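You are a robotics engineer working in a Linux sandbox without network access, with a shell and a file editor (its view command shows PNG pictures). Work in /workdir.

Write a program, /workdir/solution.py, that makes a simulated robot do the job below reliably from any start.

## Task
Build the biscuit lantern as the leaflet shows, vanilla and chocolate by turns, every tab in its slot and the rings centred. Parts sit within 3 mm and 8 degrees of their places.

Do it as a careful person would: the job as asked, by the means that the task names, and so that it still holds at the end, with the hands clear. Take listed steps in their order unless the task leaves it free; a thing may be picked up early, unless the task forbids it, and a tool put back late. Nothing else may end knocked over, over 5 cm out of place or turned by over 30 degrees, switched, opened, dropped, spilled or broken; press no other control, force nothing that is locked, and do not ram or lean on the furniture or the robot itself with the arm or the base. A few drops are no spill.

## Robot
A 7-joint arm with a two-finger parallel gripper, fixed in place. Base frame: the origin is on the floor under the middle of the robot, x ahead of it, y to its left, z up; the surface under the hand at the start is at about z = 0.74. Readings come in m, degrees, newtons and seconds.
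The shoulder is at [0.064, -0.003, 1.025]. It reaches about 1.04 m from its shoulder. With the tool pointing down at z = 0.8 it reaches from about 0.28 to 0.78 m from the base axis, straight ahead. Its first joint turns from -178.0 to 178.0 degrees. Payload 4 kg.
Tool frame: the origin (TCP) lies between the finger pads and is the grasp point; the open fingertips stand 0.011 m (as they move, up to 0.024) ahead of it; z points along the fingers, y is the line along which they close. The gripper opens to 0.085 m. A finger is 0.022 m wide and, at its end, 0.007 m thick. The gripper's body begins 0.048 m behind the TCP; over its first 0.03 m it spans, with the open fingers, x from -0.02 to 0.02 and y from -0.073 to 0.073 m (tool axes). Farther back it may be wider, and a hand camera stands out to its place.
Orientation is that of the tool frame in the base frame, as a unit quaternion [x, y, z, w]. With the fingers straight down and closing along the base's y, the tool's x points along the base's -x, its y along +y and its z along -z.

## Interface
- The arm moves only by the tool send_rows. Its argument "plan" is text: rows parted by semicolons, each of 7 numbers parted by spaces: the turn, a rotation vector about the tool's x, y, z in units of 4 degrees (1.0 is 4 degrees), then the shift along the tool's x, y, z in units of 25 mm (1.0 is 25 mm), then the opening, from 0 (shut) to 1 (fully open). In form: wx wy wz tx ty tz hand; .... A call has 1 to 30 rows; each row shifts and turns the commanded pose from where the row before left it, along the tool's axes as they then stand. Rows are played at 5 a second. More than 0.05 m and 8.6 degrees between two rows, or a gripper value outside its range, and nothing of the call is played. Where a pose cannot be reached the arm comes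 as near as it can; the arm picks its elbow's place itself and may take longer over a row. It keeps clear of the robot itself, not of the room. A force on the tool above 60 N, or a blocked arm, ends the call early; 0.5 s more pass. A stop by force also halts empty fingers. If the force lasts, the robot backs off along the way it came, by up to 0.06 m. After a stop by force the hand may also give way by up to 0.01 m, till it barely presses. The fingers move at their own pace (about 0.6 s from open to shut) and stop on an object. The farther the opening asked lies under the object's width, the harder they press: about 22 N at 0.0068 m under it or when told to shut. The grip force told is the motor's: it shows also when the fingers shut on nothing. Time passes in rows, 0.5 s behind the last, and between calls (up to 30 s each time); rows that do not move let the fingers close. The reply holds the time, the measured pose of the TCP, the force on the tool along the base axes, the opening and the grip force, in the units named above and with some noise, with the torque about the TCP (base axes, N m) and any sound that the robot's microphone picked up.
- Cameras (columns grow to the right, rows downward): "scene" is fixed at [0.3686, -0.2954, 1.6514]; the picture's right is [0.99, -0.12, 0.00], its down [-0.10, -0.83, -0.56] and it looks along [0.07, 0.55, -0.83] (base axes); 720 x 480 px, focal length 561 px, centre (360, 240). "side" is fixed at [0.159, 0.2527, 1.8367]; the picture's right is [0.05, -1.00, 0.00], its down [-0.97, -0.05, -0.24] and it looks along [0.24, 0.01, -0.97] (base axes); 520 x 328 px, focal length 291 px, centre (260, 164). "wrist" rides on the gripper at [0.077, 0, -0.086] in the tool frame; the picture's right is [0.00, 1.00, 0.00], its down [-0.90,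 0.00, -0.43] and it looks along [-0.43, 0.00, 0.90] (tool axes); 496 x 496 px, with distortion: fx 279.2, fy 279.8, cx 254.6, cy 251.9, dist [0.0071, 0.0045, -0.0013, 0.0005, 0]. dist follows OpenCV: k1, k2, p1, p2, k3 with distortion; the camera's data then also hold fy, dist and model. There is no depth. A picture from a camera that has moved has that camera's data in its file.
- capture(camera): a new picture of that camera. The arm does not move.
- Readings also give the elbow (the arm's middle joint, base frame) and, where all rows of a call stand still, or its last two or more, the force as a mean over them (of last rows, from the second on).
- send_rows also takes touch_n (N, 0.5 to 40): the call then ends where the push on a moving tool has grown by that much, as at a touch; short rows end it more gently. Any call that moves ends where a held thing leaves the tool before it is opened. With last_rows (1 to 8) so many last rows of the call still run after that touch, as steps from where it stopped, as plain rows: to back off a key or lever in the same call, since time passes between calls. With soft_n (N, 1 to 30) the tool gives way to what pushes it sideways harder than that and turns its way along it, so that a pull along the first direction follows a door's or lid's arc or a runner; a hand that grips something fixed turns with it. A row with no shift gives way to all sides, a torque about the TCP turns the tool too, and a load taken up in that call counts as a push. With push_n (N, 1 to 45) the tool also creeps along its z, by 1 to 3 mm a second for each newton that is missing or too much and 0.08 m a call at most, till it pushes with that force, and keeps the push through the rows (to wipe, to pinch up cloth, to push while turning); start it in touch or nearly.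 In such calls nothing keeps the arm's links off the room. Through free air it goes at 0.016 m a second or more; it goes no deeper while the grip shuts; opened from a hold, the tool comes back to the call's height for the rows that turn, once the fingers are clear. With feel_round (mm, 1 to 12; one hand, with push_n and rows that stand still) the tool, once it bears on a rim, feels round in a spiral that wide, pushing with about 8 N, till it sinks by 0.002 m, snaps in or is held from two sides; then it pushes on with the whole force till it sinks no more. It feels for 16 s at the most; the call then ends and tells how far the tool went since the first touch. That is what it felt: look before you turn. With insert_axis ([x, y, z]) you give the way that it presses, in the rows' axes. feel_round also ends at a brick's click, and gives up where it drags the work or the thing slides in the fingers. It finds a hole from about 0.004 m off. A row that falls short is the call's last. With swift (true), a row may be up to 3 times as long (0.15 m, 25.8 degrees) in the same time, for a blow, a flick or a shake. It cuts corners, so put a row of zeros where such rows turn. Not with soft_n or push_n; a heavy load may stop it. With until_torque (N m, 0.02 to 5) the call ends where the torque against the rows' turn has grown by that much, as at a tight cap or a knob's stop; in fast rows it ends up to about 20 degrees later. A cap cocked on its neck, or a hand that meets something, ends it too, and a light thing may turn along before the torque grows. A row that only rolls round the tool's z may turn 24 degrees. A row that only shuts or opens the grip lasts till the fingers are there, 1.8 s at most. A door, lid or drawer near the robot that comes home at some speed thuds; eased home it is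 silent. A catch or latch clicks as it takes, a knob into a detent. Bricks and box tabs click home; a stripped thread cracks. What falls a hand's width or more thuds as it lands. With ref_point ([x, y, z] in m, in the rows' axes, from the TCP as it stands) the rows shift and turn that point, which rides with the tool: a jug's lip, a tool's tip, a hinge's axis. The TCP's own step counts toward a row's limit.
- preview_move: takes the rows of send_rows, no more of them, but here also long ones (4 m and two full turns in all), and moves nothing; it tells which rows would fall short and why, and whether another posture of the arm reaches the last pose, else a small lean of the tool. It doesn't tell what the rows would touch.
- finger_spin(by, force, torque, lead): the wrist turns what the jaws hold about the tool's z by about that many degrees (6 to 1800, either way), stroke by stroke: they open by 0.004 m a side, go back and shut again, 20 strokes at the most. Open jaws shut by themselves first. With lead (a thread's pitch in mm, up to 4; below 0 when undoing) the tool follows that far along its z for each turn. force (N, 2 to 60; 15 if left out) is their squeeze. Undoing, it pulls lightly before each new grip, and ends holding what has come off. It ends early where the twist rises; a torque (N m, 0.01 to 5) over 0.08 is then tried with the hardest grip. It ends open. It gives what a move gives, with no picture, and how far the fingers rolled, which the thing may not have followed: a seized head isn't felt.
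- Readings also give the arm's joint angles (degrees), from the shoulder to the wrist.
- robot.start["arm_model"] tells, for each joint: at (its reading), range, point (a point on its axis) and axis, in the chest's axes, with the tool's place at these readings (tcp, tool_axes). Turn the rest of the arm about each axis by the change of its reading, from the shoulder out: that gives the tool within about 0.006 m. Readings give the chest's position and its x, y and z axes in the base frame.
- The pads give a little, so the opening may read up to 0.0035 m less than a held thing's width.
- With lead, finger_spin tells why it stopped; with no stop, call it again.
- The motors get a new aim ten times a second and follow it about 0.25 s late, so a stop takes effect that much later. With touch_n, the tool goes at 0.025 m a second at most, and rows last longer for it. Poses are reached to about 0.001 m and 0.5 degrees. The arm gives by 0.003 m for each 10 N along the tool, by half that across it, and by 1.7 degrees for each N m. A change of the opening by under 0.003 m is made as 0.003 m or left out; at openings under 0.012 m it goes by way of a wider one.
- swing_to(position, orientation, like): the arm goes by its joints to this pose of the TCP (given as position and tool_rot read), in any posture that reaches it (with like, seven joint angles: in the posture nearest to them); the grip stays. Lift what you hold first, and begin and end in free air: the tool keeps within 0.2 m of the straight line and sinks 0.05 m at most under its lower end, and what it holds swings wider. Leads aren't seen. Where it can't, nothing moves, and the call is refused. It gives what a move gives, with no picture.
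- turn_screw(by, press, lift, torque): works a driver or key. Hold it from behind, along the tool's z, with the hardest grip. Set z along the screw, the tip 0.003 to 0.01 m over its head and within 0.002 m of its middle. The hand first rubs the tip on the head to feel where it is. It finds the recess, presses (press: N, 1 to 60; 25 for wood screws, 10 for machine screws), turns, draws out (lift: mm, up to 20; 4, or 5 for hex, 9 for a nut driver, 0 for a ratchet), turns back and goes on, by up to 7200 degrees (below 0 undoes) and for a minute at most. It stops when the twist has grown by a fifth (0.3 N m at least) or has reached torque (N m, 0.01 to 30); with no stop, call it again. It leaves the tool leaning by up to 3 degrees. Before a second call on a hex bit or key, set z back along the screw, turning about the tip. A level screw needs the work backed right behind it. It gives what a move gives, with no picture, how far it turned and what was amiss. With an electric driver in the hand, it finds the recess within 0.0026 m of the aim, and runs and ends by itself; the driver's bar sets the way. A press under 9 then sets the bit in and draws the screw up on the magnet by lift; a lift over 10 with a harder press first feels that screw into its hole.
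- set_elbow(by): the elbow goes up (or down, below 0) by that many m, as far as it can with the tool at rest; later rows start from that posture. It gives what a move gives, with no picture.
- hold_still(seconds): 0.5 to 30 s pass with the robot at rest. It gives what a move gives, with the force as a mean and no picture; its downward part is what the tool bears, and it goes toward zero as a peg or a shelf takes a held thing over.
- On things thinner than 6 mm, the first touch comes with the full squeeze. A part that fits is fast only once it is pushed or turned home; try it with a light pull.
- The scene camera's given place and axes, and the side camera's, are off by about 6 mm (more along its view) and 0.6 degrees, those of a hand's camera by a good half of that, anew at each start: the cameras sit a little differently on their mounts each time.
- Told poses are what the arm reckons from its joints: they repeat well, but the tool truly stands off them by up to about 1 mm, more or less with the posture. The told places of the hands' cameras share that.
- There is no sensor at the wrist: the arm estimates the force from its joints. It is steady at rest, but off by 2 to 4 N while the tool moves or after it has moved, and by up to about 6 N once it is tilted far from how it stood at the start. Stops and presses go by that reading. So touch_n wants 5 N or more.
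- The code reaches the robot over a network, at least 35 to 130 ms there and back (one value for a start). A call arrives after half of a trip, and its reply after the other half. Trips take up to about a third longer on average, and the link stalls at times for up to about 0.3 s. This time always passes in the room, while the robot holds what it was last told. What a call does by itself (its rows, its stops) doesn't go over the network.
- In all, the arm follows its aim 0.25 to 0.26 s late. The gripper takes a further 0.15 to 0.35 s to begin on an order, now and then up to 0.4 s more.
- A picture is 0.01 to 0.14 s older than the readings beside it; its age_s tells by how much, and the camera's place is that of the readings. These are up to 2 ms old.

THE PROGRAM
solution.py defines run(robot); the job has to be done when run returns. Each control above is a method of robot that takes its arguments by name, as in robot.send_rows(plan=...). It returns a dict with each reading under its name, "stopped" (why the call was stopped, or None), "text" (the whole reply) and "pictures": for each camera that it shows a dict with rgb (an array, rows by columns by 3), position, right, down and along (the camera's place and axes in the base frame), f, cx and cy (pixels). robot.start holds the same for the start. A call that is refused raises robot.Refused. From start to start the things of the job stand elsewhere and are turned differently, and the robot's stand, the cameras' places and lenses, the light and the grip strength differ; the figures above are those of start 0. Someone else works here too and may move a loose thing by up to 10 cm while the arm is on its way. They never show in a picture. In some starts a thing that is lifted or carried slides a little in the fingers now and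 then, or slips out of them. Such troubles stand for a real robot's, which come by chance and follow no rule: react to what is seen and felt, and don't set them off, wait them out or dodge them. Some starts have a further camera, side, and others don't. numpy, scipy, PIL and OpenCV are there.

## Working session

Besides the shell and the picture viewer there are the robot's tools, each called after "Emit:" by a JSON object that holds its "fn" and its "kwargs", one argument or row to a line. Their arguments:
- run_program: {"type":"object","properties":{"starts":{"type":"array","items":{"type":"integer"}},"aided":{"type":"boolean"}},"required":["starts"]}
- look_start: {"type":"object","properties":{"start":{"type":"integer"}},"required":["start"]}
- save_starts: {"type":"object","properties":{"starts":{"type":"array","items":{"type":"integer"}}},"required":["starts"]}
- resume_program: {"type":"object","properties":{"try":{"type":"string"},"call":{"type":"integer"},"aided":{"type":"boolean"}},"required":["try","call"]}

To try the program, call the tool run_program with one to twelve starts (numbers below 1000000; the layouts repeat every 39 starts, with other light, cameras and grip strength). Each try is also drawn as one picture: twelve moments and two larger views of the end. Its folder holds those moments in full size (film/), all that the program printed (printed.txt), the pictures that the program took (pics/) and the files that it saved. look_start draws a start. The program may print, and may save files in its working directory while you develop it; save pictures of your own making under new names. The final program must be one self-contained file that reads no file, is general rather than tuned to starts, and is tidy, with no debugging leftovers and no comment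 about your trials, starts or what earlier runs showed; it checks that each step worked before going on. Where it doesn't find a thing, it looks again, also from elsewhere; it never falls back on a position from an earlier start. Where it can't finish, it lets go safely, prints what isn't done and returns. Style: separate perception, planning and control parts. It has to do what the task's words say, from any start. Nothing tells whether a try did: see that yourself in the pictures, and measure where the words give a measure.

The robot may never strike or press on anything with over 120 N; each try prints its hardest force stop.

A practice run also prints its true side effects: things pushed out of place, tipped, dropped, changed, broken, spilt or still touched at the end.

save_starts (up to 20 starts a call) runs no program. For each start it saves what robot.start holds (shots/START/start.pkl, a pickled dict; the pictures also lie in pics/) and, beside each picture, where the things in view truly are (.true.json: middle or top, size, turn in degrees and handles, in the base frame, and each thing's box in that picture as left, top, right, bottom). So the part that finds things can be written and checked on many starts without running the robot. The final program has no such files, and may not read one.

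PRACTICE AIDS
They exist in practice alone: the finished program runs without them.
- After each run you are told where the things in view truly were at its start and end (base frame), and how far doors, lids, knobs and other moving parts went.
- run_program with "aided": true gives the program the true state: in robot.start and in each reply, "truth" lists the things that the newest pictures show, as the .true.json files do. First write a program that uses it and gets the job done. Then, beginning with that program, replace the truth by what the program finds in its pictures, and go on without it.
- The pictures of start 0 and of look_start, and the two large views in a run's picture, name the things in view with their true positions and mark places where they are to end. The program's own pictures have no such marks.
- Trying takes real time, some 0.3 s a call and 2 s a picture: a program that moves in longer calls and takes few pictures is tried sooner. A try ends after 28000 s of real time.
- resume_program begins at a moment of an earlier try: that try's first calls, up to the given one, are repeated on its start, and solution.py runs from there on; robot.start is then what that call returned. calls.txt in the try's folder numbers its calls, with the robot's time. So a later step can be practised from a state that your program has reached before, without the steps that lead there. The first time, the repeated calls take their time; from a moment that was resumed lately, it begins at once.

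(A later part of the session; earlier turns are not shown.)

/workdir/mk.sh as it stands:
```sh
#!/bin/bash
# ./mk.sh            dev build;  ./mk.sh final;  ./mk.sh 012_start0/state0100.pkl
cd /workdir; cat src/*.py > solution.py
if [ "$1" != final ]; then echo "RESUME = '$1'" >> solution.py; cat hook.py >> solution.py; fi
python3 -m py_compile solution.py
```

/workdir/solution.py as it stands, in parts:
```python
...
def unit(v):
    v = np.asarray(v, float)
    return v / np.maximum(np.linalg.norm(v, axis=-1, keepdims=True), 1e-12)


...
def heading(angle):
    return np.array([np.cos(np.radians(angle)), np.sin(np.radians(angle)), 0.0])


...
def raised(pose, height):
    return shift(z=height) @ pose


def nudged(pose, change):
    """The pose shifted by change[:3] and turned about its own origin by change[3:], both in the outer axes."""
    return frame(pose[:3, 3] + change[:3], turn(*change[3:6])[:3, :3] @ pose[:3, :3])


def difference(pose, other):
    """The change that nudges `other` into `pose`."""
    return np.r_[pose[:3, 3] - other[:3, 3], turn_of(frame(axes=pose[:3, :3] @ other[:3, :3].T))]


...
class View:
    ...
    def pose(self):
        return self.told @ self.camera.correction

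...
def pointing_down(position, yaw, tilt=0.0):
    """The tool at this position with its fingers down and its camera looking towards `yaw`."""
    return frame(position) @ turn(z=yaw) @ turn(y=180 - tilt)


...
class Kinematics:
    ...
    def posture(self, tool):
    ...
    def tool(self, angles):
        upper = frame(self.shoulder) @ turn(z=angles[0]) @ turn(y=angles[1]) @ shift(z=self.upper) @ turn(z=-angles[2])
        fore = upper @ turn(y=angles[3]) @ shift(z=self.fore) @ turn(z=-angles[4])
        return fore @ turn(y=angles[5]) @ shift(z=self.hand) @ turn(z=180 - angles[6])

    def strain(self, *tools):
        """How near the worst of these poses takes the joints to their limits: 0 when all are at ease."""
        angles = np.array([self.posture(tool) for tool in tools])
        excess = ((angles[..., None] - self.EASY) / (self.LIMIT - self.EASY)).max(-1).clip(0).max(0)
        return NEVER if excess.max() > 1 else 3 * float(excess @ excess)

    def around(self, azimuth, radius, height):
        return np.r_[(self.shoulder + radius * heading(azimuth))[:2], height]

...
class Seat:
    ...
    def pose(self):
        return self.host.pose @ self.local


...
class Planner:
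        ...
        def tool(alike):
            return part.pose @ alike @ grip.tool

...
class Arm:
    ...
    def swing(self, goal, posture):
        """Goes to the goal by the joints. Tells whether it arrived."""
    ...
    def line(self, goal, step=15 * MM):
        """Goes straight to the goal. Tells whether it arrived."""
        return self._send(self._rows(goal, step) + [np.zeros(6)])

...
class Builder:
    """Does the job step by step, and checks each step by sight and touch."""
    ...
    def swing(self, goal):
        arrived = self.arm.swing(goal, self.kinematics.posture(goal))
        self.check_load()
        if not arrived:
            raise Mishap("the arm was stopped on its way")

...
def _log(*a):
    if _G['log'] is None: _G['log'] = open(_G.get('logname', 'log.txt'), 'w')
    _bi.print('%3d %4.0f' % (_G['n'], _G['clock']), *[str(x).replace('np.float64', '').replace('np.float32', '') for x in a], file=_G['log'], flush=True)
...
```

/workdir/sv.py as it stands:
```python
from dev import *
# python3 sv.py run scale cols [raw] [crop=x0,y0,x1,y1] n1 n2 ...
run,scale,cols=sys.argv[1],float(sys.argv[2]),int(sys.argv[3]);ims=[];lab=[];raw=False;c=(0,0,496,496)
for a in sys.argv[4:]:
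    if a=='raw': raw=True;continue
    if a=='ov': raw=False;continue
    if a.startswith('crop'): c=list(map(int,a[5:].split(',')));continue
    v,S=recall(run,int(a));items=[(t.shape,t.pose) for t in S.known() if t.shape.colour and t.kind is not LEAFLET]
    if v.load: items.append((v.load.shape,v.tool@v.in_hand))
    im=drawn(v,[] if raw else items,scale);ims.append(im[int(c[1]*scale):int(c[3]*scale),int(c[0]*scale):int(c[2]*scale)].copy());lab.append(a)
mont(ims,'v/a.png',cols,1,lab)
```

View /workdir/runs/016_start4/film.png

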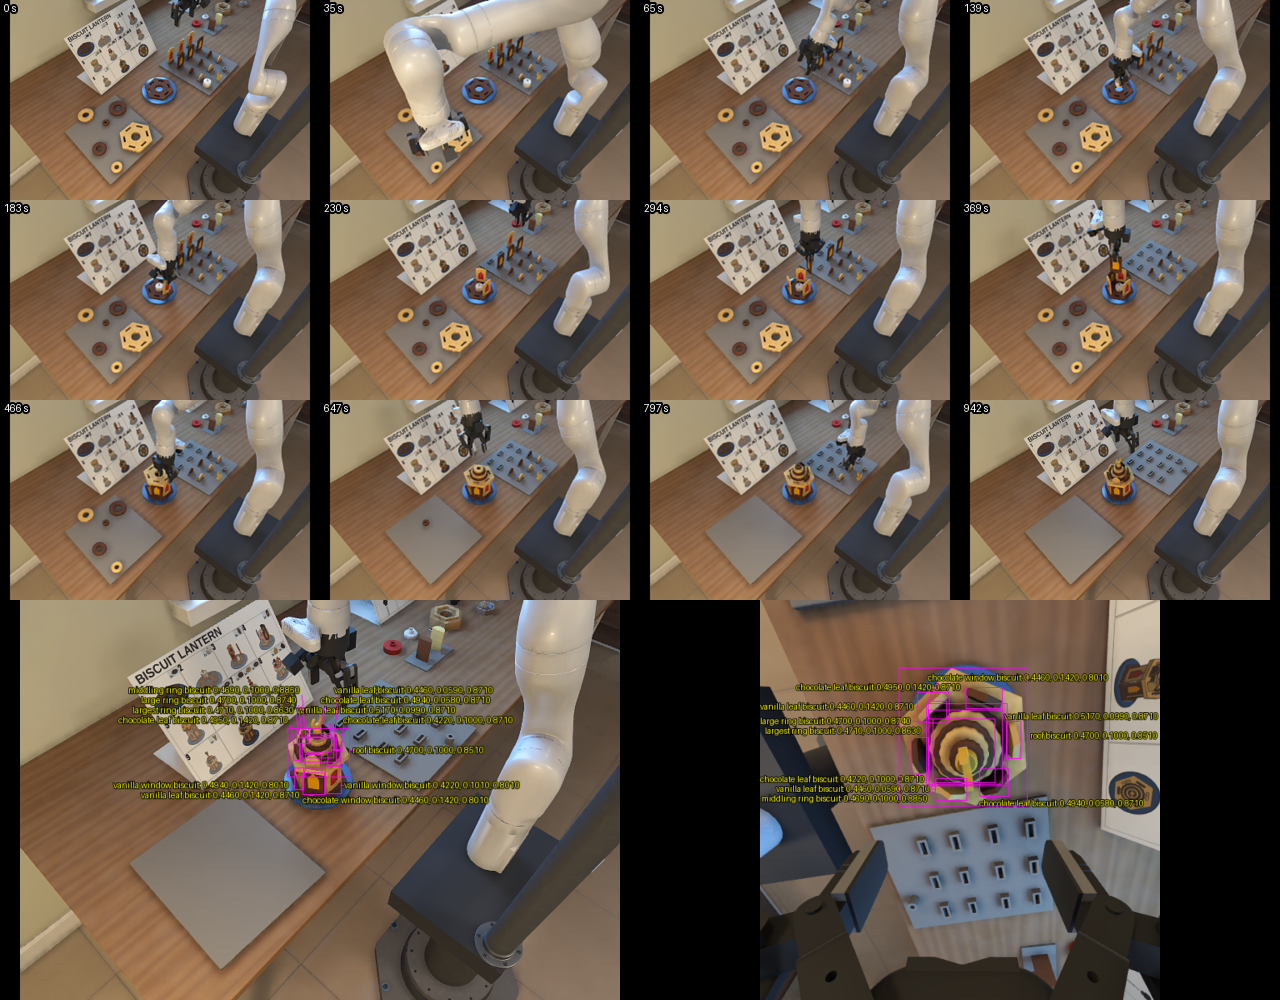

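```bash
cd /workdir; awk '$1>=196' runs/016_start4/log.txt | grep -v "route\|settle" | cut -c1-135 | sed -n '1,62p;150,200p'; grep pinch runs/016_start[43]/log.txt | cut -d' ' -f3- | sed 's/.*pinch//' | paste -sd'|' | cut -c1-2500
```

```text
198  384  follow True 0.85/0.86 [-0.1 0.1 0.1 -0.0 0.0 0.0] T?
198  384  seated chocolate window True 0.88/0.85 0.88/0.80 [0.3 0.2 0.0 -0.0 -0.0 -0.5] T[ 1.   0.4 -0.4] y-0 t0
203  394  follow True 0.82/0.84 [0.1 -0.4 0.2 -0.0 0.0 -0.2] T?
203  394  seated candle True 0.84/0.84 0.86/0.83 [0.1 1.2 -0.0 0.0 0.0 0.0] T[-0.5 -0.2 -1.2] y-4 t0
203  394  seated vanilla window True 0.90/0.91 0.92/0.91 [-0.1 0.4 0.4 -0.0 -0.0 0.1] T[ 0.7 -0.3  0.2] y-0 t0
203  394  seated vanilla window True 0.84/0.85 0.88/0.89 [0.3 -0.0 0.3 -0.0 -0.0 0.1] T[-0.5 -0.5  0.1] y-0 t0
203  394  seated vanilla window True 0.93/0.94 0.94/0.94 [0.5 -0.4 0.3 -0.0 -0.0 -0.2] T[ 0.6 -0.1  0. ] y-0 t0
203  394  seated chocolate window True 0.79/0.71 0.88/0.85 [0.3 -0.4 1.1 -0.4 -0.2 0.4] T[-0.1 -1.1  0.9] y0 t0
203  394  seated chocolate window True 0.83/0.84 0.85/0.81 [0.1 0.4 0.2 -0.0 0.0 -0.1] T[-0.   0.6 -0.1] y-0 t0
203  394  seated chocolate window True 0.90/0.91 0.91/0.89 [0.3 0.1 0.1 -0.0 -0.0 0.1] T[ 0.8 -0.1 -0.1] y-0 t0
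203  394 ==== STEP 7 roof
203  394 CHOOSE roof [366.9 356.8 763.4] y117.5 t0.0 w46 cost 0.6 lean 0/0 [105   0  33  34] [113   0  42  74]  0.5s
206  404  track True 0.90/0.91 0.89/0.89 0.89/0.89 0.90/0.91 [(0.71, 0.9)] [-0.2 -0.4 -0.5 0.0 0.0 0.0] T[ 0.4 -0.2 -1.1] y30 t0
208  406  track False 0.55/0.45 0.54/0.43 0.54/0.43 0.16/0.15 [] [0.0 0.0 0.0 0.0 0.0 0.0] T[-54.6 -23.2  -1.1] y-29 t0
208  406 >> Trying again: the roof was not where it was seen.
215  430  find roof [421.5 379.8 763.3] y-63.4 t0.0 [(0.28, 0.28), (0.74, 0.88), (0.25, 0.3)] 1.3s
215  430 CHOOSE roof [421.5 379.8 763.3] y-63.4 t0.0 w46 cost 0.6 lean 0/0 [ 97   0  38 -78] [ 113    0   42 -105]  1.9s
218  443  track True 0.96/0.95 0.95/0.94 0.95/0.94 0.96/0.95 [(0.76, 0.96)] [-0.2 -0.0 -0.4 0.0 -0.0 -0.0] T[-0.6 -0.  -1.1] y30 t0
220  445  track True 0.93/0.94 0.93/0.93 0.93/0.93 0.95/0.96 [(0.79, 0.95)] [-0.0 0.2 0.2 -0.0 -0.0 -0.0] T[-0.4  0.1 -0.8] y30 t0
223  450  feel True [0.0 0.4 0.1 -0.1 0.1 0.2]
228  456  pinch 45.5>45.9/0.2 44.8>45.6/0.8 44.5>45.1/3.9
231  462    load 45.1/2.3
232  462  held 0.91/0.92 [-0.5 0.1 0.7 -0.2 0.1 -0.9] dent 0.2 0.0s T[-0.1  0.  -0.9] y30 t0
232  462  follow True 0.73/0.72 [0.1 -0.0 -0.5 -0.0 -0.0 0.1] T?
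234  466  feel True left 8.3
235  466  held 0.89/0.91 [-0.0 -0.6 -0.5 0.0 -0.0 0.1] dent 0.2 0.0s T[-0.   0.6 -0.5] y30 t0
243  477  feel True left 0.3
244  477  held 0.88/0.90 [0.0 0.1 -0.4 -0.3 0.1 -0.0] dent 0.2 0.0s T[-0.1 -0.2 -0.5] y30 t0
247  480  follow True 0.56/0.85 [-0.1 0.2 0.3 0.0 -0.0 0.0] T?
247  480  seated roof True 0.89/0.90 0.90/0.92 [0.1 0.4 0.2 0.0 -0.0 -0.2] T[-0.5 -0.3 -0.8] y30 t0
247  480 ==== STEP 8 largest ring
247  480 CHOOSE largest ring [536.2 308.2 760.1] y60.6 t0.0 w80 cost 1.8 lean 0/0 [79  0 48 27] [106   0  46 -13]  5.2s
251  495  track True 0.91/0.92 0.83/0.84 0.83/0.84 0.91/0.92 [(0.85, 0.91)] [0.4 -0.3 -0.4 0.8 -0.5 -0.1] T[-0.4 -0.4 -0.8] y0 t0
253  496  track True 0.88/0.90 0.85/0.85 0.85/0.85 0.88/0.89 [(0.8, 0.88)] [0.2 0.3 0.2 -0.8 0.5 0.2] T[-0.5 -0.2 -0.6] y0 t0
255  500  feel True [-0.1 -0.3 0.0 0.1 -0.2 -0.2]
258  504  pinch 81.2>81.2/0.0 80.0>80.9/2.2
262  511  held 0.76/0.75 [-1.3 -0.1 0.8 -0.1 -0.3 -0.1] dent 0.1 0.7s T[-0.6 -0.1 -1.4] y0 t0
262  511  follow True 0.93/0.95 [0.3 0.2 0.4 0.0 0.0 0.1] T[-0.8 -0.5 -0.4] y30 t0
264  514  feel True left 2.3
265  514  held 0.77/0.75 [-0.0 -0.1 -0.2 -0.1 0.2 -0.0] dent -0.1 0.7s T[-0.8  0.4 -1.4] y0 t0
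265  514  follow True 0.90/0.91 [-0.0 -0.1 0.0 -0.0 -0.0 -0.0] T[-0.7 -0.5 -0.4] y30 t0
267  517  feel True left 0.3
270  520  follow True 0.95/0.95 [-0.2 0.2 -0.2 -0.0 -0.0 0.0] T[-0.6 -0.6 -0.6] y30 t0
270  520  seated largest ring True 0.82/0.82 0.90/0.90 [-1.3 0.2 0.0 0.0 0.0 0.0] T[-0.2  0.2 -0.1] y0 t0
270  520 ==== STEP 9 large ring
270  520 CHOOSE large ring [614.1 429.  759.8] y140.9 t0.0 w70 cost 1.2 lean 0/0 [34  0 74 13] [105   0  48  53]  3.4s
273  529  track True 0.89/0.89 0.84/0.82 0.84/0.82 0.85/0.86 [(0.8, 0.85)] [-0.0 -0.7 0.3 -0.0 -0.0 -0.6] T[-0.5 -0.4 -0.3] y0 t0
275  530  track True 0.85/0.86 0.84/0.84 0.83/0.84 0.83/0.85 [(0.78, 0.83)] [-0.3 0.1 -0.3 -0.0 0.0 -0.1] T[-0.3 -0.7 -0.7] y0 t0
277  534  feel True [0.2 -0.1 0.2 0.0 -0.1 0.1]
284  542  pinch 70.2>70.3/0.0 69.2>69.2/0.0 68.0>68.3/0.7 67.2>68.3/2.4
288  550  held 0.70/0.68 [-0.6 -0.3 0.6 0.0 0.5 0.0] dent 0.2 0.6s T[ 0.  -1.2 -1.5] y0 t0
288  550  follow True 0.92/0.92 [-0.1 -0.2 0.2 -0.0 0.0 -0.1] T[-0.5 -0.5 -0.4] y30 t0
290  553  feel True left 2.4
291  553  held 0.67/0.66 [-0.1 -0.4 -0.4 -0.3 0.9 -0.0] dent -0.1 0.7s T[-0.8 -0.9 -1.1] y0 t1
291  553  follow True 0.96/0.96 [0.4 0.1 -0.1 -0.0 0.0 0.0] T[-0.9 -0.5 -0.5] y30 t0
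294  557  feel True left -0.4
297  560  follow True 0.95/0.95 [-0.2 0.0 0.1 -0.0 0.0 0.0] T[-0.7 -0.6 -0.4] y30 t0
297  560  seated large ring True 0.71/0.75 0.84/0.86 [-0.4 -0.6 0.0 0.0 0.0 0.0] T[-0.3  0.1  0.1] y0 t0
297  560 ==== STEP 10 middle ring
297  560 CHOOSE middle ring [440.6 491.6 760.3] y-70.8 t0.0 w56 cost 1.4 lean 0/0 [64  0 57 34] [103   0  51 -13]  4.8s
300  569  track True 0.87/0.89 0.84/0.86 0.84/0.85 0.84/0.85 [(0.75, 0.84)] [-0.2 0.7 0.1 0.0 0.0 0.2] T[ -29.8  393.1 -108.1] y-3 t0
302  571  track True 0.81/0.84 0.80/0.81 0.80/0.81 0.76/0.80 [(0.68, 0.76)] [-0.1 0.1 -0.0 0.0 -0.0 0.0] T[ -29.7  393.2 -108.1] y-3 t0
437  780 ==== STEP 16 vanilla leaf
437  780 CHOOSE vanilla leaf [ 359.4 -172.8  761.7] y-88.9 t0.0 w34 cost 1.4 lean 0/0 [123   0  24  30] [ 94   0  53 -12]  1.2s
441  790  track True 0.91/0.89 0.86/0.86 0.87/0.86 0.86/0.83 [(0.81, 0.86)] [-0.3 0.4 -0.1 0.0 0.0 -0.2] T[ 0.5 -0.1 -0. ] y-0 t0
443  791  track True 0.91/0.88 0.86/0.84 0.86/0.84 0.87/0.79 [(0.83, 0.87)] [0.0 0.1 -0.0 -0.0 -0.0 0.6] T[ 0.5 -0.1 -0.1] y1 t0
445  795  feel True [-0.2 -0.2 0.4 -0.1 0.1 -0.1]
448  798  pinch 33.7>33.9/0.7 32.8>33.6/3.3
452  805  held 0.80/0.81 [-0.1 -0.4 0.5 0.3 -0.0 -0.0] dent 0.2 0.5s T[ 0.8 -0.1 -1.1] y-0 t0
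452  805  follow True 0.86/0.84 [-0.7 0.4 -0.1 0.0 -0.0 0.0] T[-1.  -0.5 -1.1] y30 t0
454  810  feel True left 10.0
455  810  held 0.82/0.81 [-0.0 0.1 0.3 -0.0 0.1 0.0] dent 0.0 0.5s T[-0.3 -0.7 -1. ] y-0 t0
455  810  follow True 0.86/0.87 [-0.1 0.2 -0.1 0.0 0.0 -0.1] T[-1.2 -0.5 -1.1] y30 t0
458  814  feel True left -0.1
459  814  held 0.81/0.80 [-0.5 0.3 -0.1 -0.0 0.3 -0.3] dent 0.2 0.5s T[ 0.  -1.3 -0.8] y0 t0
462  818  follow True 0.89/0.89 [0.5 -0.2 0.2 0.0 0.0 0.1] T[-1.1 -0.1 -0.9] y30 t0
462  818  seated vanilla leaf True 0.84/0.83 0.86/0.83 [-0.8 0.3 0.0 -0.0 0.0 1.1] T[-0.   0.2 -0.5] y1 t0
462  818 ==== STEP 17 chocolate leaf
462  818 CHOOSE chocolate leaf [417.7 -86.6 761.7] y-88.9 t0.0 w34 cost 1.3 lean 0/0 [119   0  27  14] [97  0 52 41]  0.7s
466  824  track True 0.94/0.91 0.88/0.86 0.88/0.87 0.89/0.87 [(0.56, 0.89)] [-0.5 0.4 -0.1 0.0 0.0 -0.3] T[ 0.1  0.1 -0. ] y-0 t0
468  826  track True 0.89/0.87 0.85/0.82 0.85/0.83 0.87/0.81 [(0.51, 0.87)] [0.2 0.1 -0.1 0.0 -0.0 0.9] T[ 0.2  0.3 -0.1] y1 t0
470  830  feel True [-0.5 -0.0 -0.3 0.0 -0.1 0.1]
473  834  pinch 33.7>33.9/1.3 32.8>33.9/2.7
477  841  held 0.80/0.78 [-0.5 -0.2 0.6 0.3 -0.4 0.1] dent 0.0 0.5s T[ 0.2 -0.8 -1.3] y1 t0
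477  841  follow True 0.90/0.90 [-0.9 0.3 0.1 0.0 -0.0 -0.0] T[-0.4 -0.7 -0.7] y30 t0
479  845  feel True left 10.0
480  845  held 0.79/0.78 [0.1 -0.1 0.5 0.0 0.2 0.0] dent 0.1 0.5s T[ 0.4 -1.2 -1.9] y1 t0
480  845  follow True 0.79/0.83 [0.1 0.2 0.2 -0.0 -0.0 0.1] T[-0.5 -0.9 -0.5] y30 t0
482  849  feel True left -1.3
483  849  held 0.81/0.82 [0.5 0.0 -0.2 -0.1 1.7 0.0] dent 0.1 0.5s T[-0.4 -1.2 -2.3] y-0 t1
486  853  follow True 0.92/0.92 [0.2 -0.3 -0.2 0.0 0.0 -0.0] T[-0.6 -0.5 -0.7] y30 t0
486  853  seated chocolate leaf True 0.85/0.85 0.88/0.90 [-0.6 -0.7 -0.1 0.0 -0.0 -0.7] T[ 0.2  0.6 -0.4] y-1 t0
486  853 ==== STEP 18 vanilla leaf
486  853 CHOOSE vanilla leaf [357.8 -87.8 761.7] y-88.9 t0.0 w34 cost 1.9 lean 0/0 [130   0  21  17] [107   0  47  99]  0.6s
490  860  track True 0.92/0.89 0.86/0.85 0.86/0.85 0.86/0.82 [(0.81, 0.86)] [-0.3 0.4 -0.1 0.0 0.0 -0.5] T[ 0.4  0.2 -0. ] y-0 t0
492  861  track True 0.92/0.89 0.85/0.83 0.85/0.83 0.85/0.77 [(0.82, 0.85)] [0.0 0.1 0.0 0.0 -0.0 0.8] T[ 0.5  0.2 -0. ] y0 t0
494  866  feel True [0.3 -0.2 0.1 -0.1 0.1 -0.3]
497  869  pinch 33.7>33.9/0.8 32.8>33.6/2.9
501  878  held 0.74/0.77 [-0.5 -0.4 0.6 0.1 -0.1 0.1] dent 0.4 0.6s T[-0.8 -1.  -0.7] y-0 t0
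501  878  follow True 0.82/0.89 [-0.4 0.6 -0.3 -0.0 -0.0 0.0] T[ 0.  -0.8 -0.9] y30 t0
503  883  feel True left 10.0
504  883  held 0.75/0.80 [0.1 -0.1 0.3 -0.1 0.4 -0.1] dent 0.3 0.6s T[-0.8 -0.8 -1.8] y-0 t0
504  883  follow True 0.86/0.85 [-0.1 -0.2 0.3 -0.0 0.0 -0.2] T[-0.1 -0.6 -0.6] y30 t0
506  886  feel True left -0.0
507  886  held 0.72/0.79 [-0.6 -0.1 0.1 -0.2 -0.3 0.1] dent 0.3 0.5s T[-0.1 -1.2 -1.4] y-0 t0
510  890  follow True 0.82/0.90 [-0.1 -0.0 -0.1 -0.0 -0.0 -0.0] T[ 0.  -0.6 -0.8] y30 t0
510  890  seated vanilla leaf True 0.79/0.81 0.80/0.84 [-0.5 -0.0 -0.0 -0.0 0.0 -0.2] T[-0.3  0.6 -0.5] y-0 t0
510  890 ==== STEP 19 finial
510  890 CHOOSE finial [ 286.4 -135.   766.6] y-23.3 t0.0 w7 cost 0.6 lean 8/8 [131   1  31   4] [100  -9  58 -93]  0.2s
514  899  track True 0.71/0.73 0.71/0.73 0.71/0.73 0.70/0.73 [(0.7, 0.7)] [-0.3 0.2 -1.3 0.0 -0.0 -0.2] T?
516  901  track True 0.73/0.74 0.70/0.71 0.70/0.71 0.77/0.74 [(0.69, 0.77)] [0.1 0.2 0.2 -0.0 0.0 0.0] T?
518  905  feel True [-0.1 0.4 0.1 -0.1 0.2 0.0]
519  906  shut 0.0>5.9/38.1
 5.5>6.5/4.2| 5.5>6.5/0.0 5.3>6.5/3.8| 5.5>6.5/0.6 5.3>6.5/3.7| 5.5>6.0/27.8 5.9>6.0/0.8 4.9>6.0/6.0| 5.5>6.5/0.7 5.3>6.5/4.1| 5.5>6.5/0.5 5.3>6.5/3.9| 45.5>45.2/0.1 44.0>45.2/2.4| 81.2>81.3/0.5 80.2>80.8/1.7 79.7>80.8/0.1 79.4>80.5/2.9| 70.2>70.5/0.1 69.3>69.3/0.1 68.2>68.8/0.3 67.7>68.5/2.4| 56.7>57.5/0.3 56.4>57.3/1.9 56.1>57.3/2.4| 43.0>42.8/0.0 41.6>42.5/1.6 41.4>42.5/2.6| 28.6>29.5/0.7 28.4>29.5/2.2| 33.7>34.5/0.1 33.4>34.0/1.2 32.9>34.0/2.8| 33.7>34.0/0.4 32.9>34.0/2.7| 33.7>34.0/0.5 32.9>34.0/2.2| 33.7>34.0/0.6 32.9>34.0/2.2| 33.7>34.0/0.0 32.9>34.0/1.5 32.7>33.5/3.7| 33.7>34.0/1.1 32.9>34.0/2.6| 5.5>6.4/0.8 5.2>6.4/4.8| 5.5>6.4/0.7 5.2>6.4/4.5| 5.5>6.4/1.0 5.2>6.4/4.9| 5.5>6.4/0.1 5.2>6.4/4.2| 5.5>6.4/1.0 5.2>6.4/4.0| 5.5>6.4/0.2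 5.2>6.4/4.1| 45.5>45.9/0.2 44.8>45.6/0.8 44.5>45.1/3.9| 81.2>81.2/0.0 80.0>80.9/2.2| 70.2>70.3/0.0 69.2>69.2/0.0 68.0>68.3/0.7 67.2>68.3/2.4| 56.7>57.7/1.2 56.5>57.1/2.4| 43.0>43.7/1.2 42.6>43.1/2.9| 28.6>29.7/6.1| 33.7>33.9/1.8 32.8>33.6/3.5| 33.7>33.9/1.0 32.8>33.9/2.6| 33.7>33.9/0.9 32.8>33.9/2.5| 33.7>33.9/0.7 32.8>33.6/3.3| 33.7>33.9/1.3 32.8>33.9/2.7| 33.7>33.9/0.8 32.8>33.6/2.9
```

```bash
cd /workdir && awk '$1>=453 && $1<=512' runs/016_start3/log.txt | grep -v "route\|settle" | cut -c1-175; echo ...; awk '$1>=560 && $1<=582' runs/016_start3/log.txt | grep -v "route\|settle" | cut -c1-175; echo ...; awk '$1>=630' runs/016_start3/log.txt | grep -v "route\|settle" | cut -c1-150 | awk 'NR<=34 || NR>=72'
```

```text
455  771  follow True 0.89/0.88 [-0.0 0.1 0.0 0.0 0.0 0.1] T[-0.7 -0.6 -0.7] y-30 t0
455  771  seated vanilla leaf True 0.84/0.83 0.86/0.82 [-0.1 -0.2 0.0 0.0 -0.0 1.6] T[ 0.   0.6 -0.2] y2 t0
455  771 ==== STEP 17 chocolate leaf
455  771 CHOOSE chocolate leaf [580.  120.5 762.2] y-45.0 t0.0 w34 cost 1.4 lean 0/0 [85  0 47 31] [84  0 58 44]  0.9s
459  777  track True 0.88/0.89 0.82/0.81 0.87/0.87 0.87/0.86 [(0.55, 0.87)] [1.1 -2.7 -5.5 -0.0 0.0 0.2] T[ 0.7 -2.4 -5. ] y0 t0
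459  777 >> Trying again: the chocolate leaf has moved.
459  777 CHOOSE chocolate leaf [578.8 117.8 756.7] y-44.8 t0.0 w34 cost 1.7 lean 0/0 [86  0 46 32] [84  0 58 44]  1.0s
462  780  track True 0.82/0.81 0.84/0.84 0.85/0.84 0.85/0.84 [(0.55, 0.85)] [0.2 -0.0 0.0 0.0 -0.0 0.0] T[ 1.  -2.4 -5. ] y0 t0
464  781  track False 0.84/0.84 0.60/0.55 0.79/0.78 0.79/0.73 [(0.41, 0.79)] [0.0 0.0 0.0 0.0 0.0 0.0] T[ 1.  -2.4 -5. ] y0 t0
464  781 >> Trying again: the chocolate leaf was not where it was seen.
471  804  find chocolate leaf None [(0.47, 0.53), (0.51, 0.58), (0.49, 0.53)] 1.6s
496  847  find chocolate leaf [873.5 162.6 743.8] y-17.0 t65.6 [(0.5, 0.47), (0.55, 0.51), (0.54, 0.5)] 17.4s
496  847 CHOOSE chocolate leaf [873.5 162.6 743.8] y-17.0 t65.6 w7 cost 8.3 lean 16/50 [ 26   0  62 -18] [ 61 -39  87 -40] DETOUR 30.6s
499  882  track True 0.60/0.57 0.54/0.54 0.47/0.45 0.48/0.46 [(0.52, 0.48)] [0.7 -2.0 -0.7 -5.6 2.3 12.3] T[282.5  42.6 -25.1] y55 t0
499  882 REFUSED swing_to it found no way there; nothing moved
499  882  swing False [  8.6  62.3   0.9  40.7  -1.5  60.9 -14.8] [ 17.59  83.58   2.84   0.    10.09  87.55 -22.19]
499  882 >> Trying again: the arm was stopped on its way.
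499  882 >> Trying again: there is no way to take the chocolate leaf.
506  910  find chocolate leaf [579.5 120.2 762. ] y-44.7 t0.0 [(0.47, 0.56), (0.64, 0.81), (0.47, 0.56)] 1.7s
506  910 CHOOSE chocolate leaf [579.5 120.2 762. ] y-44.7 t0.0 w34 cost 1.4 lean 0/0 [85  0 47 31] [84  0 58 44]  3.3s
509  922  track True 0.85/0.85 0.81/0.80 0.82/0.80 0.81/0.79 [(0.49, 0.81)] [-0.3 0.4 0.1 -0.0 -0.0 -0.6] T[-0.8  0.3  0.5] y-0 t0
511  923  track True 0.85/0.84 0.79/0.77 0.79/0.77 0.82/0.76 [(0.45, 0.82)] [0.4 -0.1 -0.0 -0.0 0.0 1.0] T[-0.4  0.2  0.5] y1 t0
...
561  999  track True 0.80/0.81 0.80/0.82 [(0.76, 0.8)] [-0.1 -0.7 -1.9 -0.3 -0.0 0.2] T?
563 1001  track True 0.75/0.77 0.73/0.76 [(0.71, 0.73)] [0.5 0.5 1.6 -0.7 0.1 -0.1] T?
565 1005  feel True [0.0 0.1 -0.7 0.1 0.1 -0.2]
566 1006  shut 0.0>32.0/31.7
567 1008    load 32.0/32.0
567 1008 REFUSED swing_to it found no way there; nothing moved
567 1008  swing False [29.3 53.  -1.2 79.5 45.2 60.4 63.4] [ 64.55   5.78  -0.   126.76  54.57  15.27 -68.72]
567 1008 >> Trying again: the arm was stopped on its way.
569 1014  feel True left -0.1
571 1016 CHOOSE finial [647.9  83.3 748.4] y30.0 t77.2 w32 cost 12.0 lean 37/40 [79 46 56 60] [ 130   92   12 -107]  0.4s
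574 1019  track True 0.81/0.82 0.81/0.82 [(0.76, 0.81)] [-0.0 0.1 -2.3 -1.2 0.3 -0.3] T?
576 1020  track True 0.75/0.77 0.75/0.78 [(0.72, 0.75)] [-0.3 -0.5 1.0 0.6 -0.1 0.2] T?
578 1024  feel True [0.6 0.1 -0.7 0.1 0.1 0.2]
579 1026  shut 0.0>32.0/31.7
580 1028 REFUSED swing_to it found no way there; nothing moved
580 1028  swing False [30.  53.2  0.1 79.5 44.8 59.9 63.6] [ 64.55   5.78  -0.   126.76  54.57  15.27 -68.72]
580 1028 >> Trying again: the arm was stopped on its way.
582 1033  feel True left 0.2
...
631 1125    stop send_rows stopped in row 5: the force on the tool changed by as much as was asked; th [2.1, -0.4, 1.8] 0.0315 32.2
631 1125    key stopped in row 5 the force on the tool changed by as much as was asked; the commanded pose now li
631 1125  feel False left 16.7
632 1126  shut 0.0>31.5/31.7
633 1126  held 0.70/0.68 [0.3 0.1 -0.5 -0.2 -0.3 0.3] dent 0.0 0.6s T?
636 1130    stop send_rows stopped in row 4: the force on the tool changed by as much as was asked; th [2.3, 0.2, 2.2] 0.0315 32.1
636 1130    key stopped in row 4 the force on the tool changed by as much as was asked; the commanded pose now li
636 1130  feel False left 16.4
637 1130  shut 0.0>31.5/32.5
638 1130  held 0.72/0.72 [-0.0 -0.2 -0.5 0.1 -0.3 -0.0] dent 0.3 0.6s T?
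643 1137    stop send_rows stopped in row 5: the force on the tool changed by as much as was asked; th [1.4, 1.0, -0.4] 0.0315 31.4
643 1137  feel False left 17.0
644 1137  shut 0.0>31.5/31.8
645 1137  held 0.75/0.75 [0.7 0.5 -0.6 -0.3 0.2 0.1] dent 0.3 0.7s T?
647 1139  held 0.72/0.71 [-0.5 -0.4 0.4 0.1 -2.0 0.2] dent 0.4 0.6s T?
647 1139  follow True 0.92/0.92 [0.3 -0.3 -0.0 0.0 0.0 0.0] T?
651 1144    stop send_rows stopped in row 5: the force on the tool changed by as much as was asked; th [1.0, -0.9, 2.2] 0.0315 32.1
651 1144  feel False left 16.9
652 1145  shut 0.0>31.5/31.9
653 1145  held 0.73/0.71 [-0.2 0.2 0.1 -0.0 -0.4 0.0] dent 0.5 0.5s T?
656 1149    stop send_rows stopped in row 5: the force on the tool changed by as much as was asked; th [0.6, -0.9, 2.7] 0.0315 31.5
656 1149  feel False left 17.0
657 1150  shut 0.0>31.5/31.2
658 1150  held 0.75/0.73 [-0.1 0.2 0.1 -0.1 -0.4 0.1] dent 0.4 0.6s T?
662 1155    stop send_rows stopped in row 5: the force on the tool changed by as much as was asked; th [1.5, -0.6, 1.5] 0.0315 32.0
662 1155  feel False left 16.9
663 1156  shut 0.0>31.5/31.4
664 1156  held 0.76/0.75 [-0.6 -0.1 0.6 0.1 -1.0 0.1] dent 0.4 0.6s T?
666 1158  held 0.75/0.74 [0.1 0.0 -0.3 0.1 -0.1 -0.0] dent 0.4 0.7s T?
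666 1158  follow True 0.89/0.89 [-0.4 0.2 0.2 0.0 -0.0 0.0] T?
668 1161    stop send_rows stopped in row 5: the force on the tool changed by as much as was asked; th [0.0, 1.8, 1.7] 0.0315 32.0
668 1161  feel False left 17.0
669 1162  shut 0.0>31.5/31.8
670 1162  held 0.73/0.70 [0.5 0.2 0.4 -0.1 0.3 0.1] dent 0.4 0.6s T?
735 1270    stop send_rows stopped in row 19: the force on the tool changed by as much as was asked; t [2.0, -0.5, -0.6] 0.032 31.6
735 1270    key stopped in row 19 the force on the tool changed by as much as was asked; the commanded pose now li
735 1270  feel False left -0.2
737 1272 >> Trying again: there is no way to take the finial.
737 1272 >> Not done: the finial could not be put in its place. Not in place: finial.
738 1275 END real 1363 cpu 157
```

```bash
cd /workdir && export OMP_NUM_THREADS=1; awk '$1>=553 && $1<=561 || $1>=606 && $1<=631' runs/016_start3/log.txt | grep  "CHOOSE\|held\|follow\|STEP\|feel\|route" | cut -c1-150; ls runs/016_start3/v0{45,46,62,63}*.pkl | xargs -n1 basename | paste -sd' '; python3 sv.py 016_start3 0.92 3 ov 459 464 628 633 raw 464 633
```

```text
553  985  feel True left -0.4
554  985  held 0.78/0.76 [-0.1 -0.0 -0.3 0.2 0.1 -0.2] dent 0.2 0.4s T[-0.5  0.3 -1.1] y0 t1
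557  988  follow True 0.84/0.88 [0.1 0.1 0.0 -0.0 -0.0 0.0] T[-0.1 -0.1 -0.3] y-30 t0
557  988 ==== STEP 19 finial
557  988 CHOOSE finial [648.   83.7 748.8] y-150.0 t78.2 w32 cost 12.1 lean 38/40 [80 47 57 58] [ 130   92   12 -107]  0.6s
558  990  route [(1.019), (0.85)] 0.2s
608 1076  feel True left 0.3
610 1079 CHOOSE finial [648.1  81.5 748.6] y28.2 t78.6 w32 cost 9.4 lean 29/50 [  78   36   54 -110] [91 38 74 27] DETOUR 2.3s
617 1096  feel True [0.1 0.9 1.0 0.2 -0.1 -0.0]
619 1100  route [(0.909), (0.849)] 0.1s
622 1109  held 0.74/0.76 [1.6 0.8 1.2 -0.7 11.1 1.1] dent -0.3 0.5s T?
622 1109  follow True 0.95/0.95 [-0.4 0.3 0.1 -0.0 -0.0 -0.0] T?
622 1109  route [(0.939), (0.977), (0.847)] 0.5s
626 1118  held 0.66/0.66 [-0.4 0.4 0.7 -0.2 -0.9 0.0] dent -0.2 0.5s T?
626 1118  follow True 0.94/0.94 [-0.2 -0.5 0.0 0.0 0.0 0.0] T?
628 1121  feel True left 19.2
629 1121  held 0.75/0.72 [-3.3 0.3 3.8 -0.2 -12.7 -0.0] dent -0.1 0.6s T?
629 1121  follow True 0.91/0.91 [-0.2 0.2 -0.1 -0.0 0.0 0.0] T?
631 1125  feel False left 16.7
v0452.pkl v0455.pkl v0459.pkl v0462.pkl v0464.pkl v0467.pkl v0469.pkl v0622.pkl v0626.pkl v0629.pkl v0633.pkl v0638.pklTraceback (most recent call last):
  File "/workdir/sv.py", line 8, in <module>
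    v,S=recall(run,int(a));items=[(t.shape,t.pose) for t in S.known() if t.shape.colour and t.kind is not LEAFLET]
        ~~~~~~^^^^^^^^^^^^
  File "/workdir/dev.py", line 59, in recall
    d=rdir(run);r=pickle.load(open('%s/v%04d.pkl'%(d,n),'rb'))
                              ~~~~^^^^^^^^^^^^^^^^^^^^^^^^^^^
FileNotFoundError: [Errno 2] No such file or directory: '/workdir/runs/016_start3/v0628.pkl'
```

View /workdir/v/a.png

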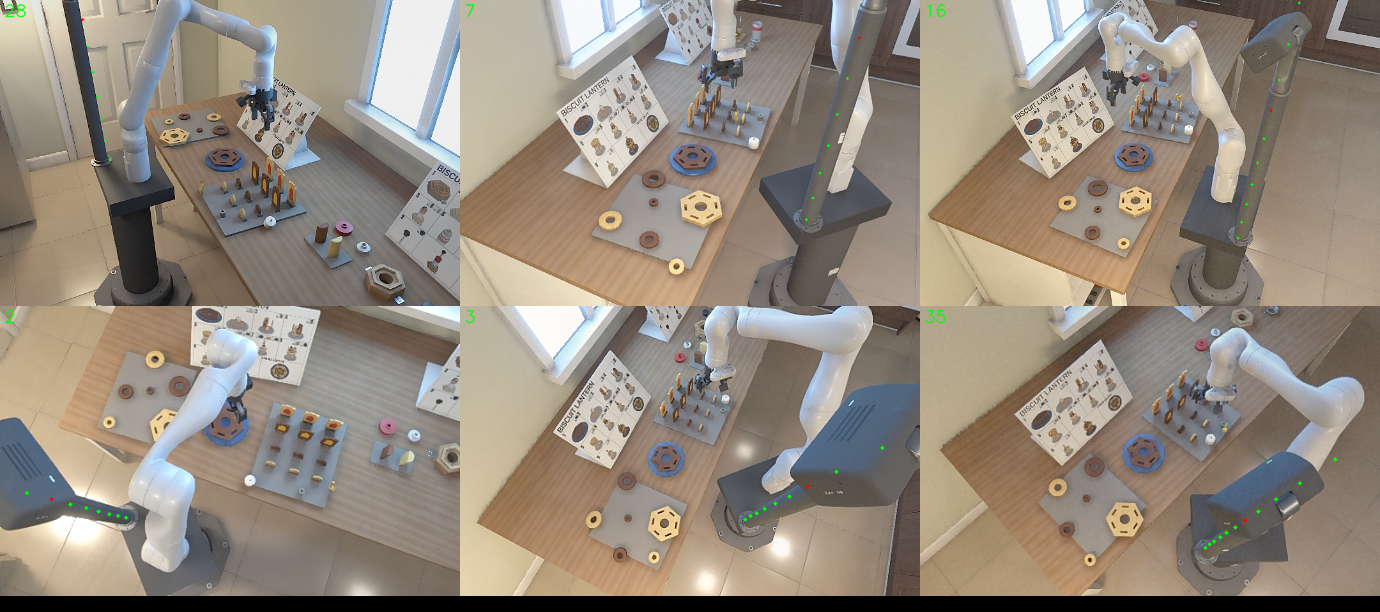

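```bash
cd /workdir && export OMP_NUM_THREADS=1; python3 sv.py 016_start3 0.92 3 ov 459 464 622 629 633 raw 633
```

```text
(no output)
```

View /workdir/v/a.png

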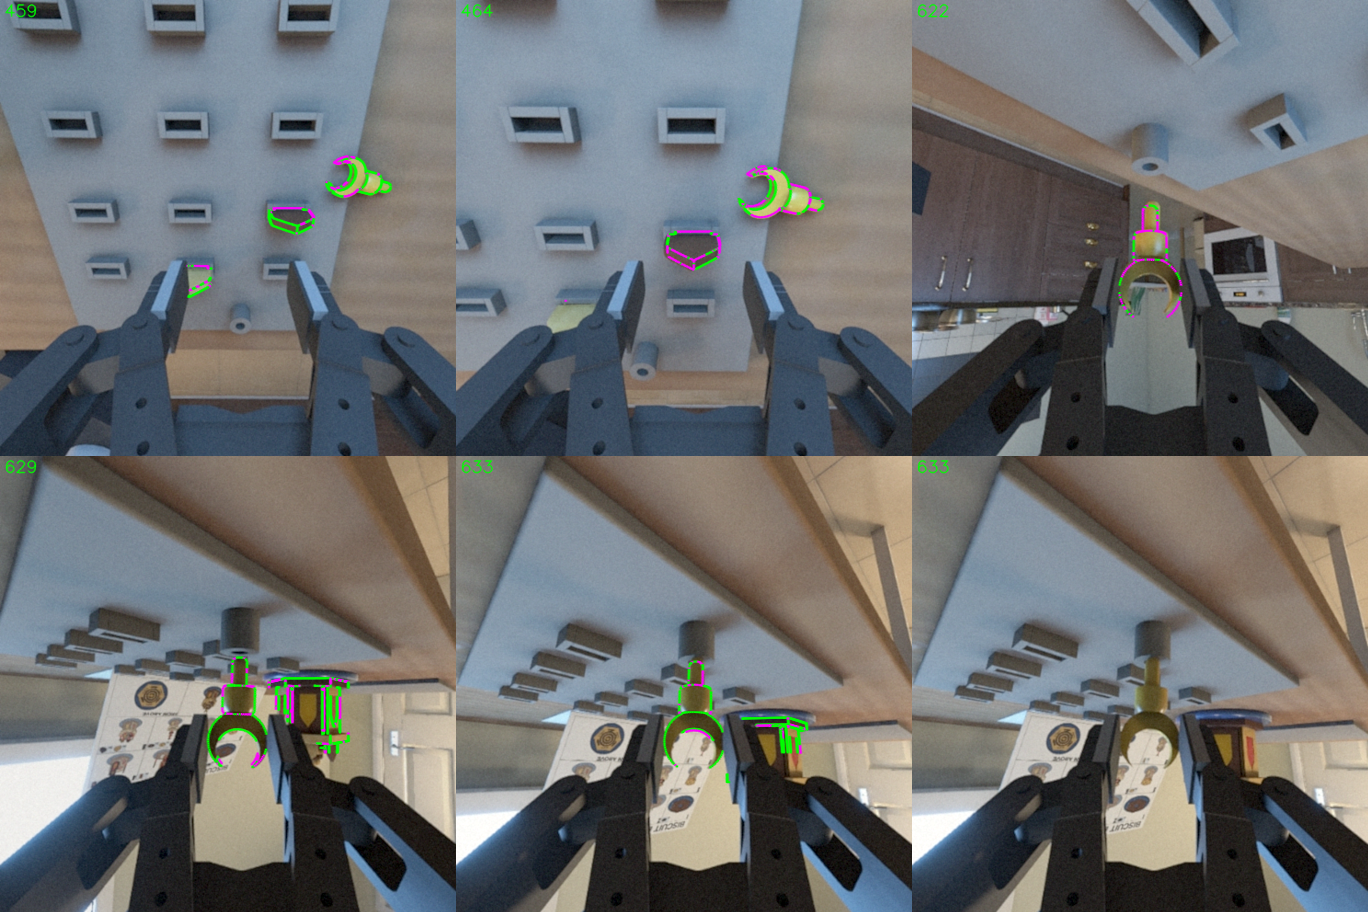

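```bash
cd /workdir && ./mk.sh && cat >> solution.py <<'E'
def build(self):
    arm = self.arm; K = self.kinematics; R = arm.robot; me = _os.getcwd().split('start')[-1]
    arm.line(raised(arm.aim, 0.08))
    def path(a, b):
        P = np.array([K.tool(a+s*(b-a))[:3, 3] for s in np.linspace(0, 1, 30)]); d = unit(P[-1]-P[0]); o = P-P[0]
        t = np.clip(o@d, 0, np.linalg.norm(P[-1]-P[0]))
        return 'dev %.2f sink %.3f' % (np.linalg.norm(o-t[:, None]*d, axis=1).max(), min(P[0, 2], P[-1, 2])-P[:, 2].min())
    def go(q, pre=True):
        a = arm.angles.copy(); T = K.tool(q); ok = arm.swing(T, q); txt = ''
        if not ok and pre:
            c = difference(T, arm.pose); b = arm.pose[:3, :3].T
            try: txt = R.preview_move(plan=' '.join('%.4f' % x for x in np.r_[b@c[3:]/4, b@c[:3]/.025, 1]))['text'][:330]
            except R.Refused as e: txt = str(e)[:100]
        _log('OK ' if ok else 'NO ', a.astype(int), q.astype(int), path(a, q), 'z%.2f' % T[2, 3], txt); return ok
    if me == '3':
        A = np.array([29.3, 35, 0, 79.5, 45.2, 60.4, 63.4]); B = np.array([64.55, 5.78, 0, 126.76, 54.57, 15.27, -68.72])
        go(A); go(B); go((A+B)/2); go(B); go(B-[60, 0, 0, 0, 0, 0, 0]); go(B); go(B+[0, 0, 0, 0, 0, 15, 0]); go(B)
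    go(K.posture(pointing_down(K.around(-30, .5, 1.1), 0)))
    rng = np.random.default_rng(int(me)); n = 0
    while n < 75:
        T = nudged(pointing_down(K.around(rng.uniform(-75, -15), rng.uniform(.3, .7), rng.uniform(.9, 1.15)), rng.uniform(0, 360)), np.r_[0, 0, 0, heading(rng.uniform(0, 360))*rng.uniform(0, 60)])
        if K.strain(T) < 7: n += 1; go(K.posture(T))
Builder.build = build
E
```

```text
(no output)
```

Emit:
{"fn": "run_program", "kwargs": {
  "starts": [3,12]
}}

```text
start 3: the program ran to its end; ended at 506 s after 86 calls; force stops 0; side effects: none; picture: runs/017_start3/film.png
truly, at the start (base frame, m): vanilla window biscuit middle [0.555, 0.336, 0.799], turned -45.0 degrees; chocolate leaf biscuit middle [0.46, 0.24, 0.775], turned -45.0 degrees; chocolate window biscuit middle [0.509, 0.29, 0.799], turned -45.0 degrees; vanilla leaf biscuit middle [0.417, 0.198, 0.775], turned -45.0 degrees; vanilla window biscuit middle [0.615, 0.276, 0.799], turned -45.0 degrees; chocolate leaf biscuit middle [0.52, 0.18, 0.775], turned -45.0 degrees; chocolate window biscuit middle [0.569, 0.23, 0.799], turned -45.0 degrees; vanilla leaf biscuit middle [0.477, 0.138, 0.775], turned -45.0 degrees; vanilla window biscuit middle [0.675, 0.216, 0.799], turned -45.0 degrees; chocolate leaf biscuit middle [0.58, 0.12, 0.775], turned -45.0 degrees; chocolate window biscuit middle [0.629, 0.17, 0.799], turned -45.0 degrees; vanilla leaf biscuit middle [0.537, 0.078, 0.775], turned -45.0 degrees; battery candle middle [0.518, 0.025, 0.774], turned -86.0 degrees; roof biscuit middle [0.064, 0.502, 0.757], turned 30.0 degrees; largest ring biscuit middle [0.294, 0.6, 0.755], turned -102.0 degrees; large ring biscuit middle [0.186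, 0.772, 0.753], turned -71.0 degrees
truly, at the end (base frame, m): vanilla window biscuit middle [0.555, 0.336, 0.799], turned -45.0 degrees; chocolate leaf biscuit middle [0.46, 0.24, 0.775], turned -45.0 degrees; chocolate window biscuit middle [0.509, 0.29, 0.799], turned -45.0 degrees; vanilla leaf biscuit middle [0.417, 0.198, 0.775], turned -45.0 degrees; vanilla window biscuit middle [0.615, 0.276, 0.799], turned -45.0 degrees; chocolate leaf biscuit middle [0.52, 0.18, 0.775], turned -45.0 degrees; chocolate window biscuit middle [0.569, 0.23, 0.799], turned -45.0 degrees; vanilla leaf biscuit middle [0.477, 0.138, 0.775], turned -45.0 degrees; vanilla window biscuit middle [0.675, 0.216, 0.799], turned -45.0 degrees; chocolate leaf biscuit middle [0.58, 0.12, 0.775], turned -45.0 degrees; chocolate window biscuit middle [0.629, 0.17, 0.799], turned -45.0 degrees; vanilla leaf biscuit middle [0.537, 0.078, 0.775], turned -45.0 degrees; battery candle middle [0.518, 0.025, 0.774], turned -86.0 degrees; roof biscuit middle [0.064, 0.502, 0.757], turned 30.0 degrees; largest ring biscuit middle [0.294, 0.6, 0.755], turned -102.0 degrees; large ring biscuit middle [0.186, 0.772, 0.753], turned -71.0 degrees

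start 12: the program ran to its end; ended at 548 s after 79 calls; force stops 0; side effects: none; picture: runs/017_start12/film.png
truly, at the start (base frame, m): vanilla window biscuit middle [0.533, 0.39, 0.799], turned -44.0 degrees; chocolate leaf biscuit middle [0.439, 0.293, 0.775], turned -44.0 degrees; chocolate window biscuit middle [0.488, 0.343, 0.799], turned -44.0 degrees; vanilla leaf biscuit middle [0.398, 0.25, 0.775], turned -44.0 degrees; vanilla window biscuit middle [0.594, 0.331, 0.799], turned -44.0 degrees; chocolate leaf biscuit middle [0.501, 0.234, 0.775], turned -44.0 degrees; chocolate window biscuit middle [0.549, 0.284, 0.799], turned -44.0 degrees; vanilla leaf biscuit middle [0.459, 0.191, 0.775], turned -44.0 degrees; vanilla window biscuit middle [0.656, 0.272, 0.799], turned -44.0 degrees; chocolate leaf biscuit middle [0.562, 0.175, 0.775], turned -44.0 degrees; chocolate window biscuit middle [0.61, 0.225, 0.799], turned -44.0 degrees; vanilla leaf biscuit middle [0.52, 0.132, 0.775], turned -44.0 degrees; battery candle middle [0.492, 0.055, 0.774], turned -142.0 degrees; roof biscuit middle [0.063, 0.573, 0.757], turned -130.0 degrees; largest ring biscuit middle [0.249, 0.727, 0.755], turned 132.0 degrees; large ring biscuit middle [0.192, 0.82, 0.755], turned 148.0 degrees
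truly, at the end (base frame, m): vanilla window biscuit middle [0.533, 0.39, 0.799], turned -44.0 degrees; chocolate leaf biscuit middle [0.439, 0.293, 0.775], turned -44.0 degrees; chocolate window biscuit middle [0.488, 0.343, 0.799], turned -44.0 degrees; vanilla leaf biscuit middle [0.398, 0.25, 0.775], turned -44.0 degrees; vanilla window biscuit middle [0.594, 0.331, 0.799], turned -44.0 degrees; chocolate leaf biscuit middle [0.501, 0.234, 0.775], turned -44.0 degrees; chocolate window biscuit middle [0.549, 0.284, 0.799], turned -44.0 degrees; vanilla leaf biscuit middle [0.459, 0.191, 0.775], turned -44.0 degrees; vanilla window biscuit middle [0.656, 0.272, 0.799], turned -44.0 degrees; chocolate leaf biscuit middle [0.562, 0.175, 0.775], turned -44.0 degrees; chocolate window biscuit middle [0.61, 0.225, 0.799], turned -44.0 degrees; vanilla leaf biscuit middle [0.52, 0.132, 0.775], turned -44.0 degrees; battery candle middle [0.492, 0.055, 0.774], turned -142.0 degrees; roof biscuit middle [0.063, 0.573, 0.757], turned -130.0 degrees; largest ring biscuit middle [0.249, 0.727, 0.755], turned 132.0 degrees; large ring biscuit middle [0.192, 0.82, 0.755], turned 148.0 degrees
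```

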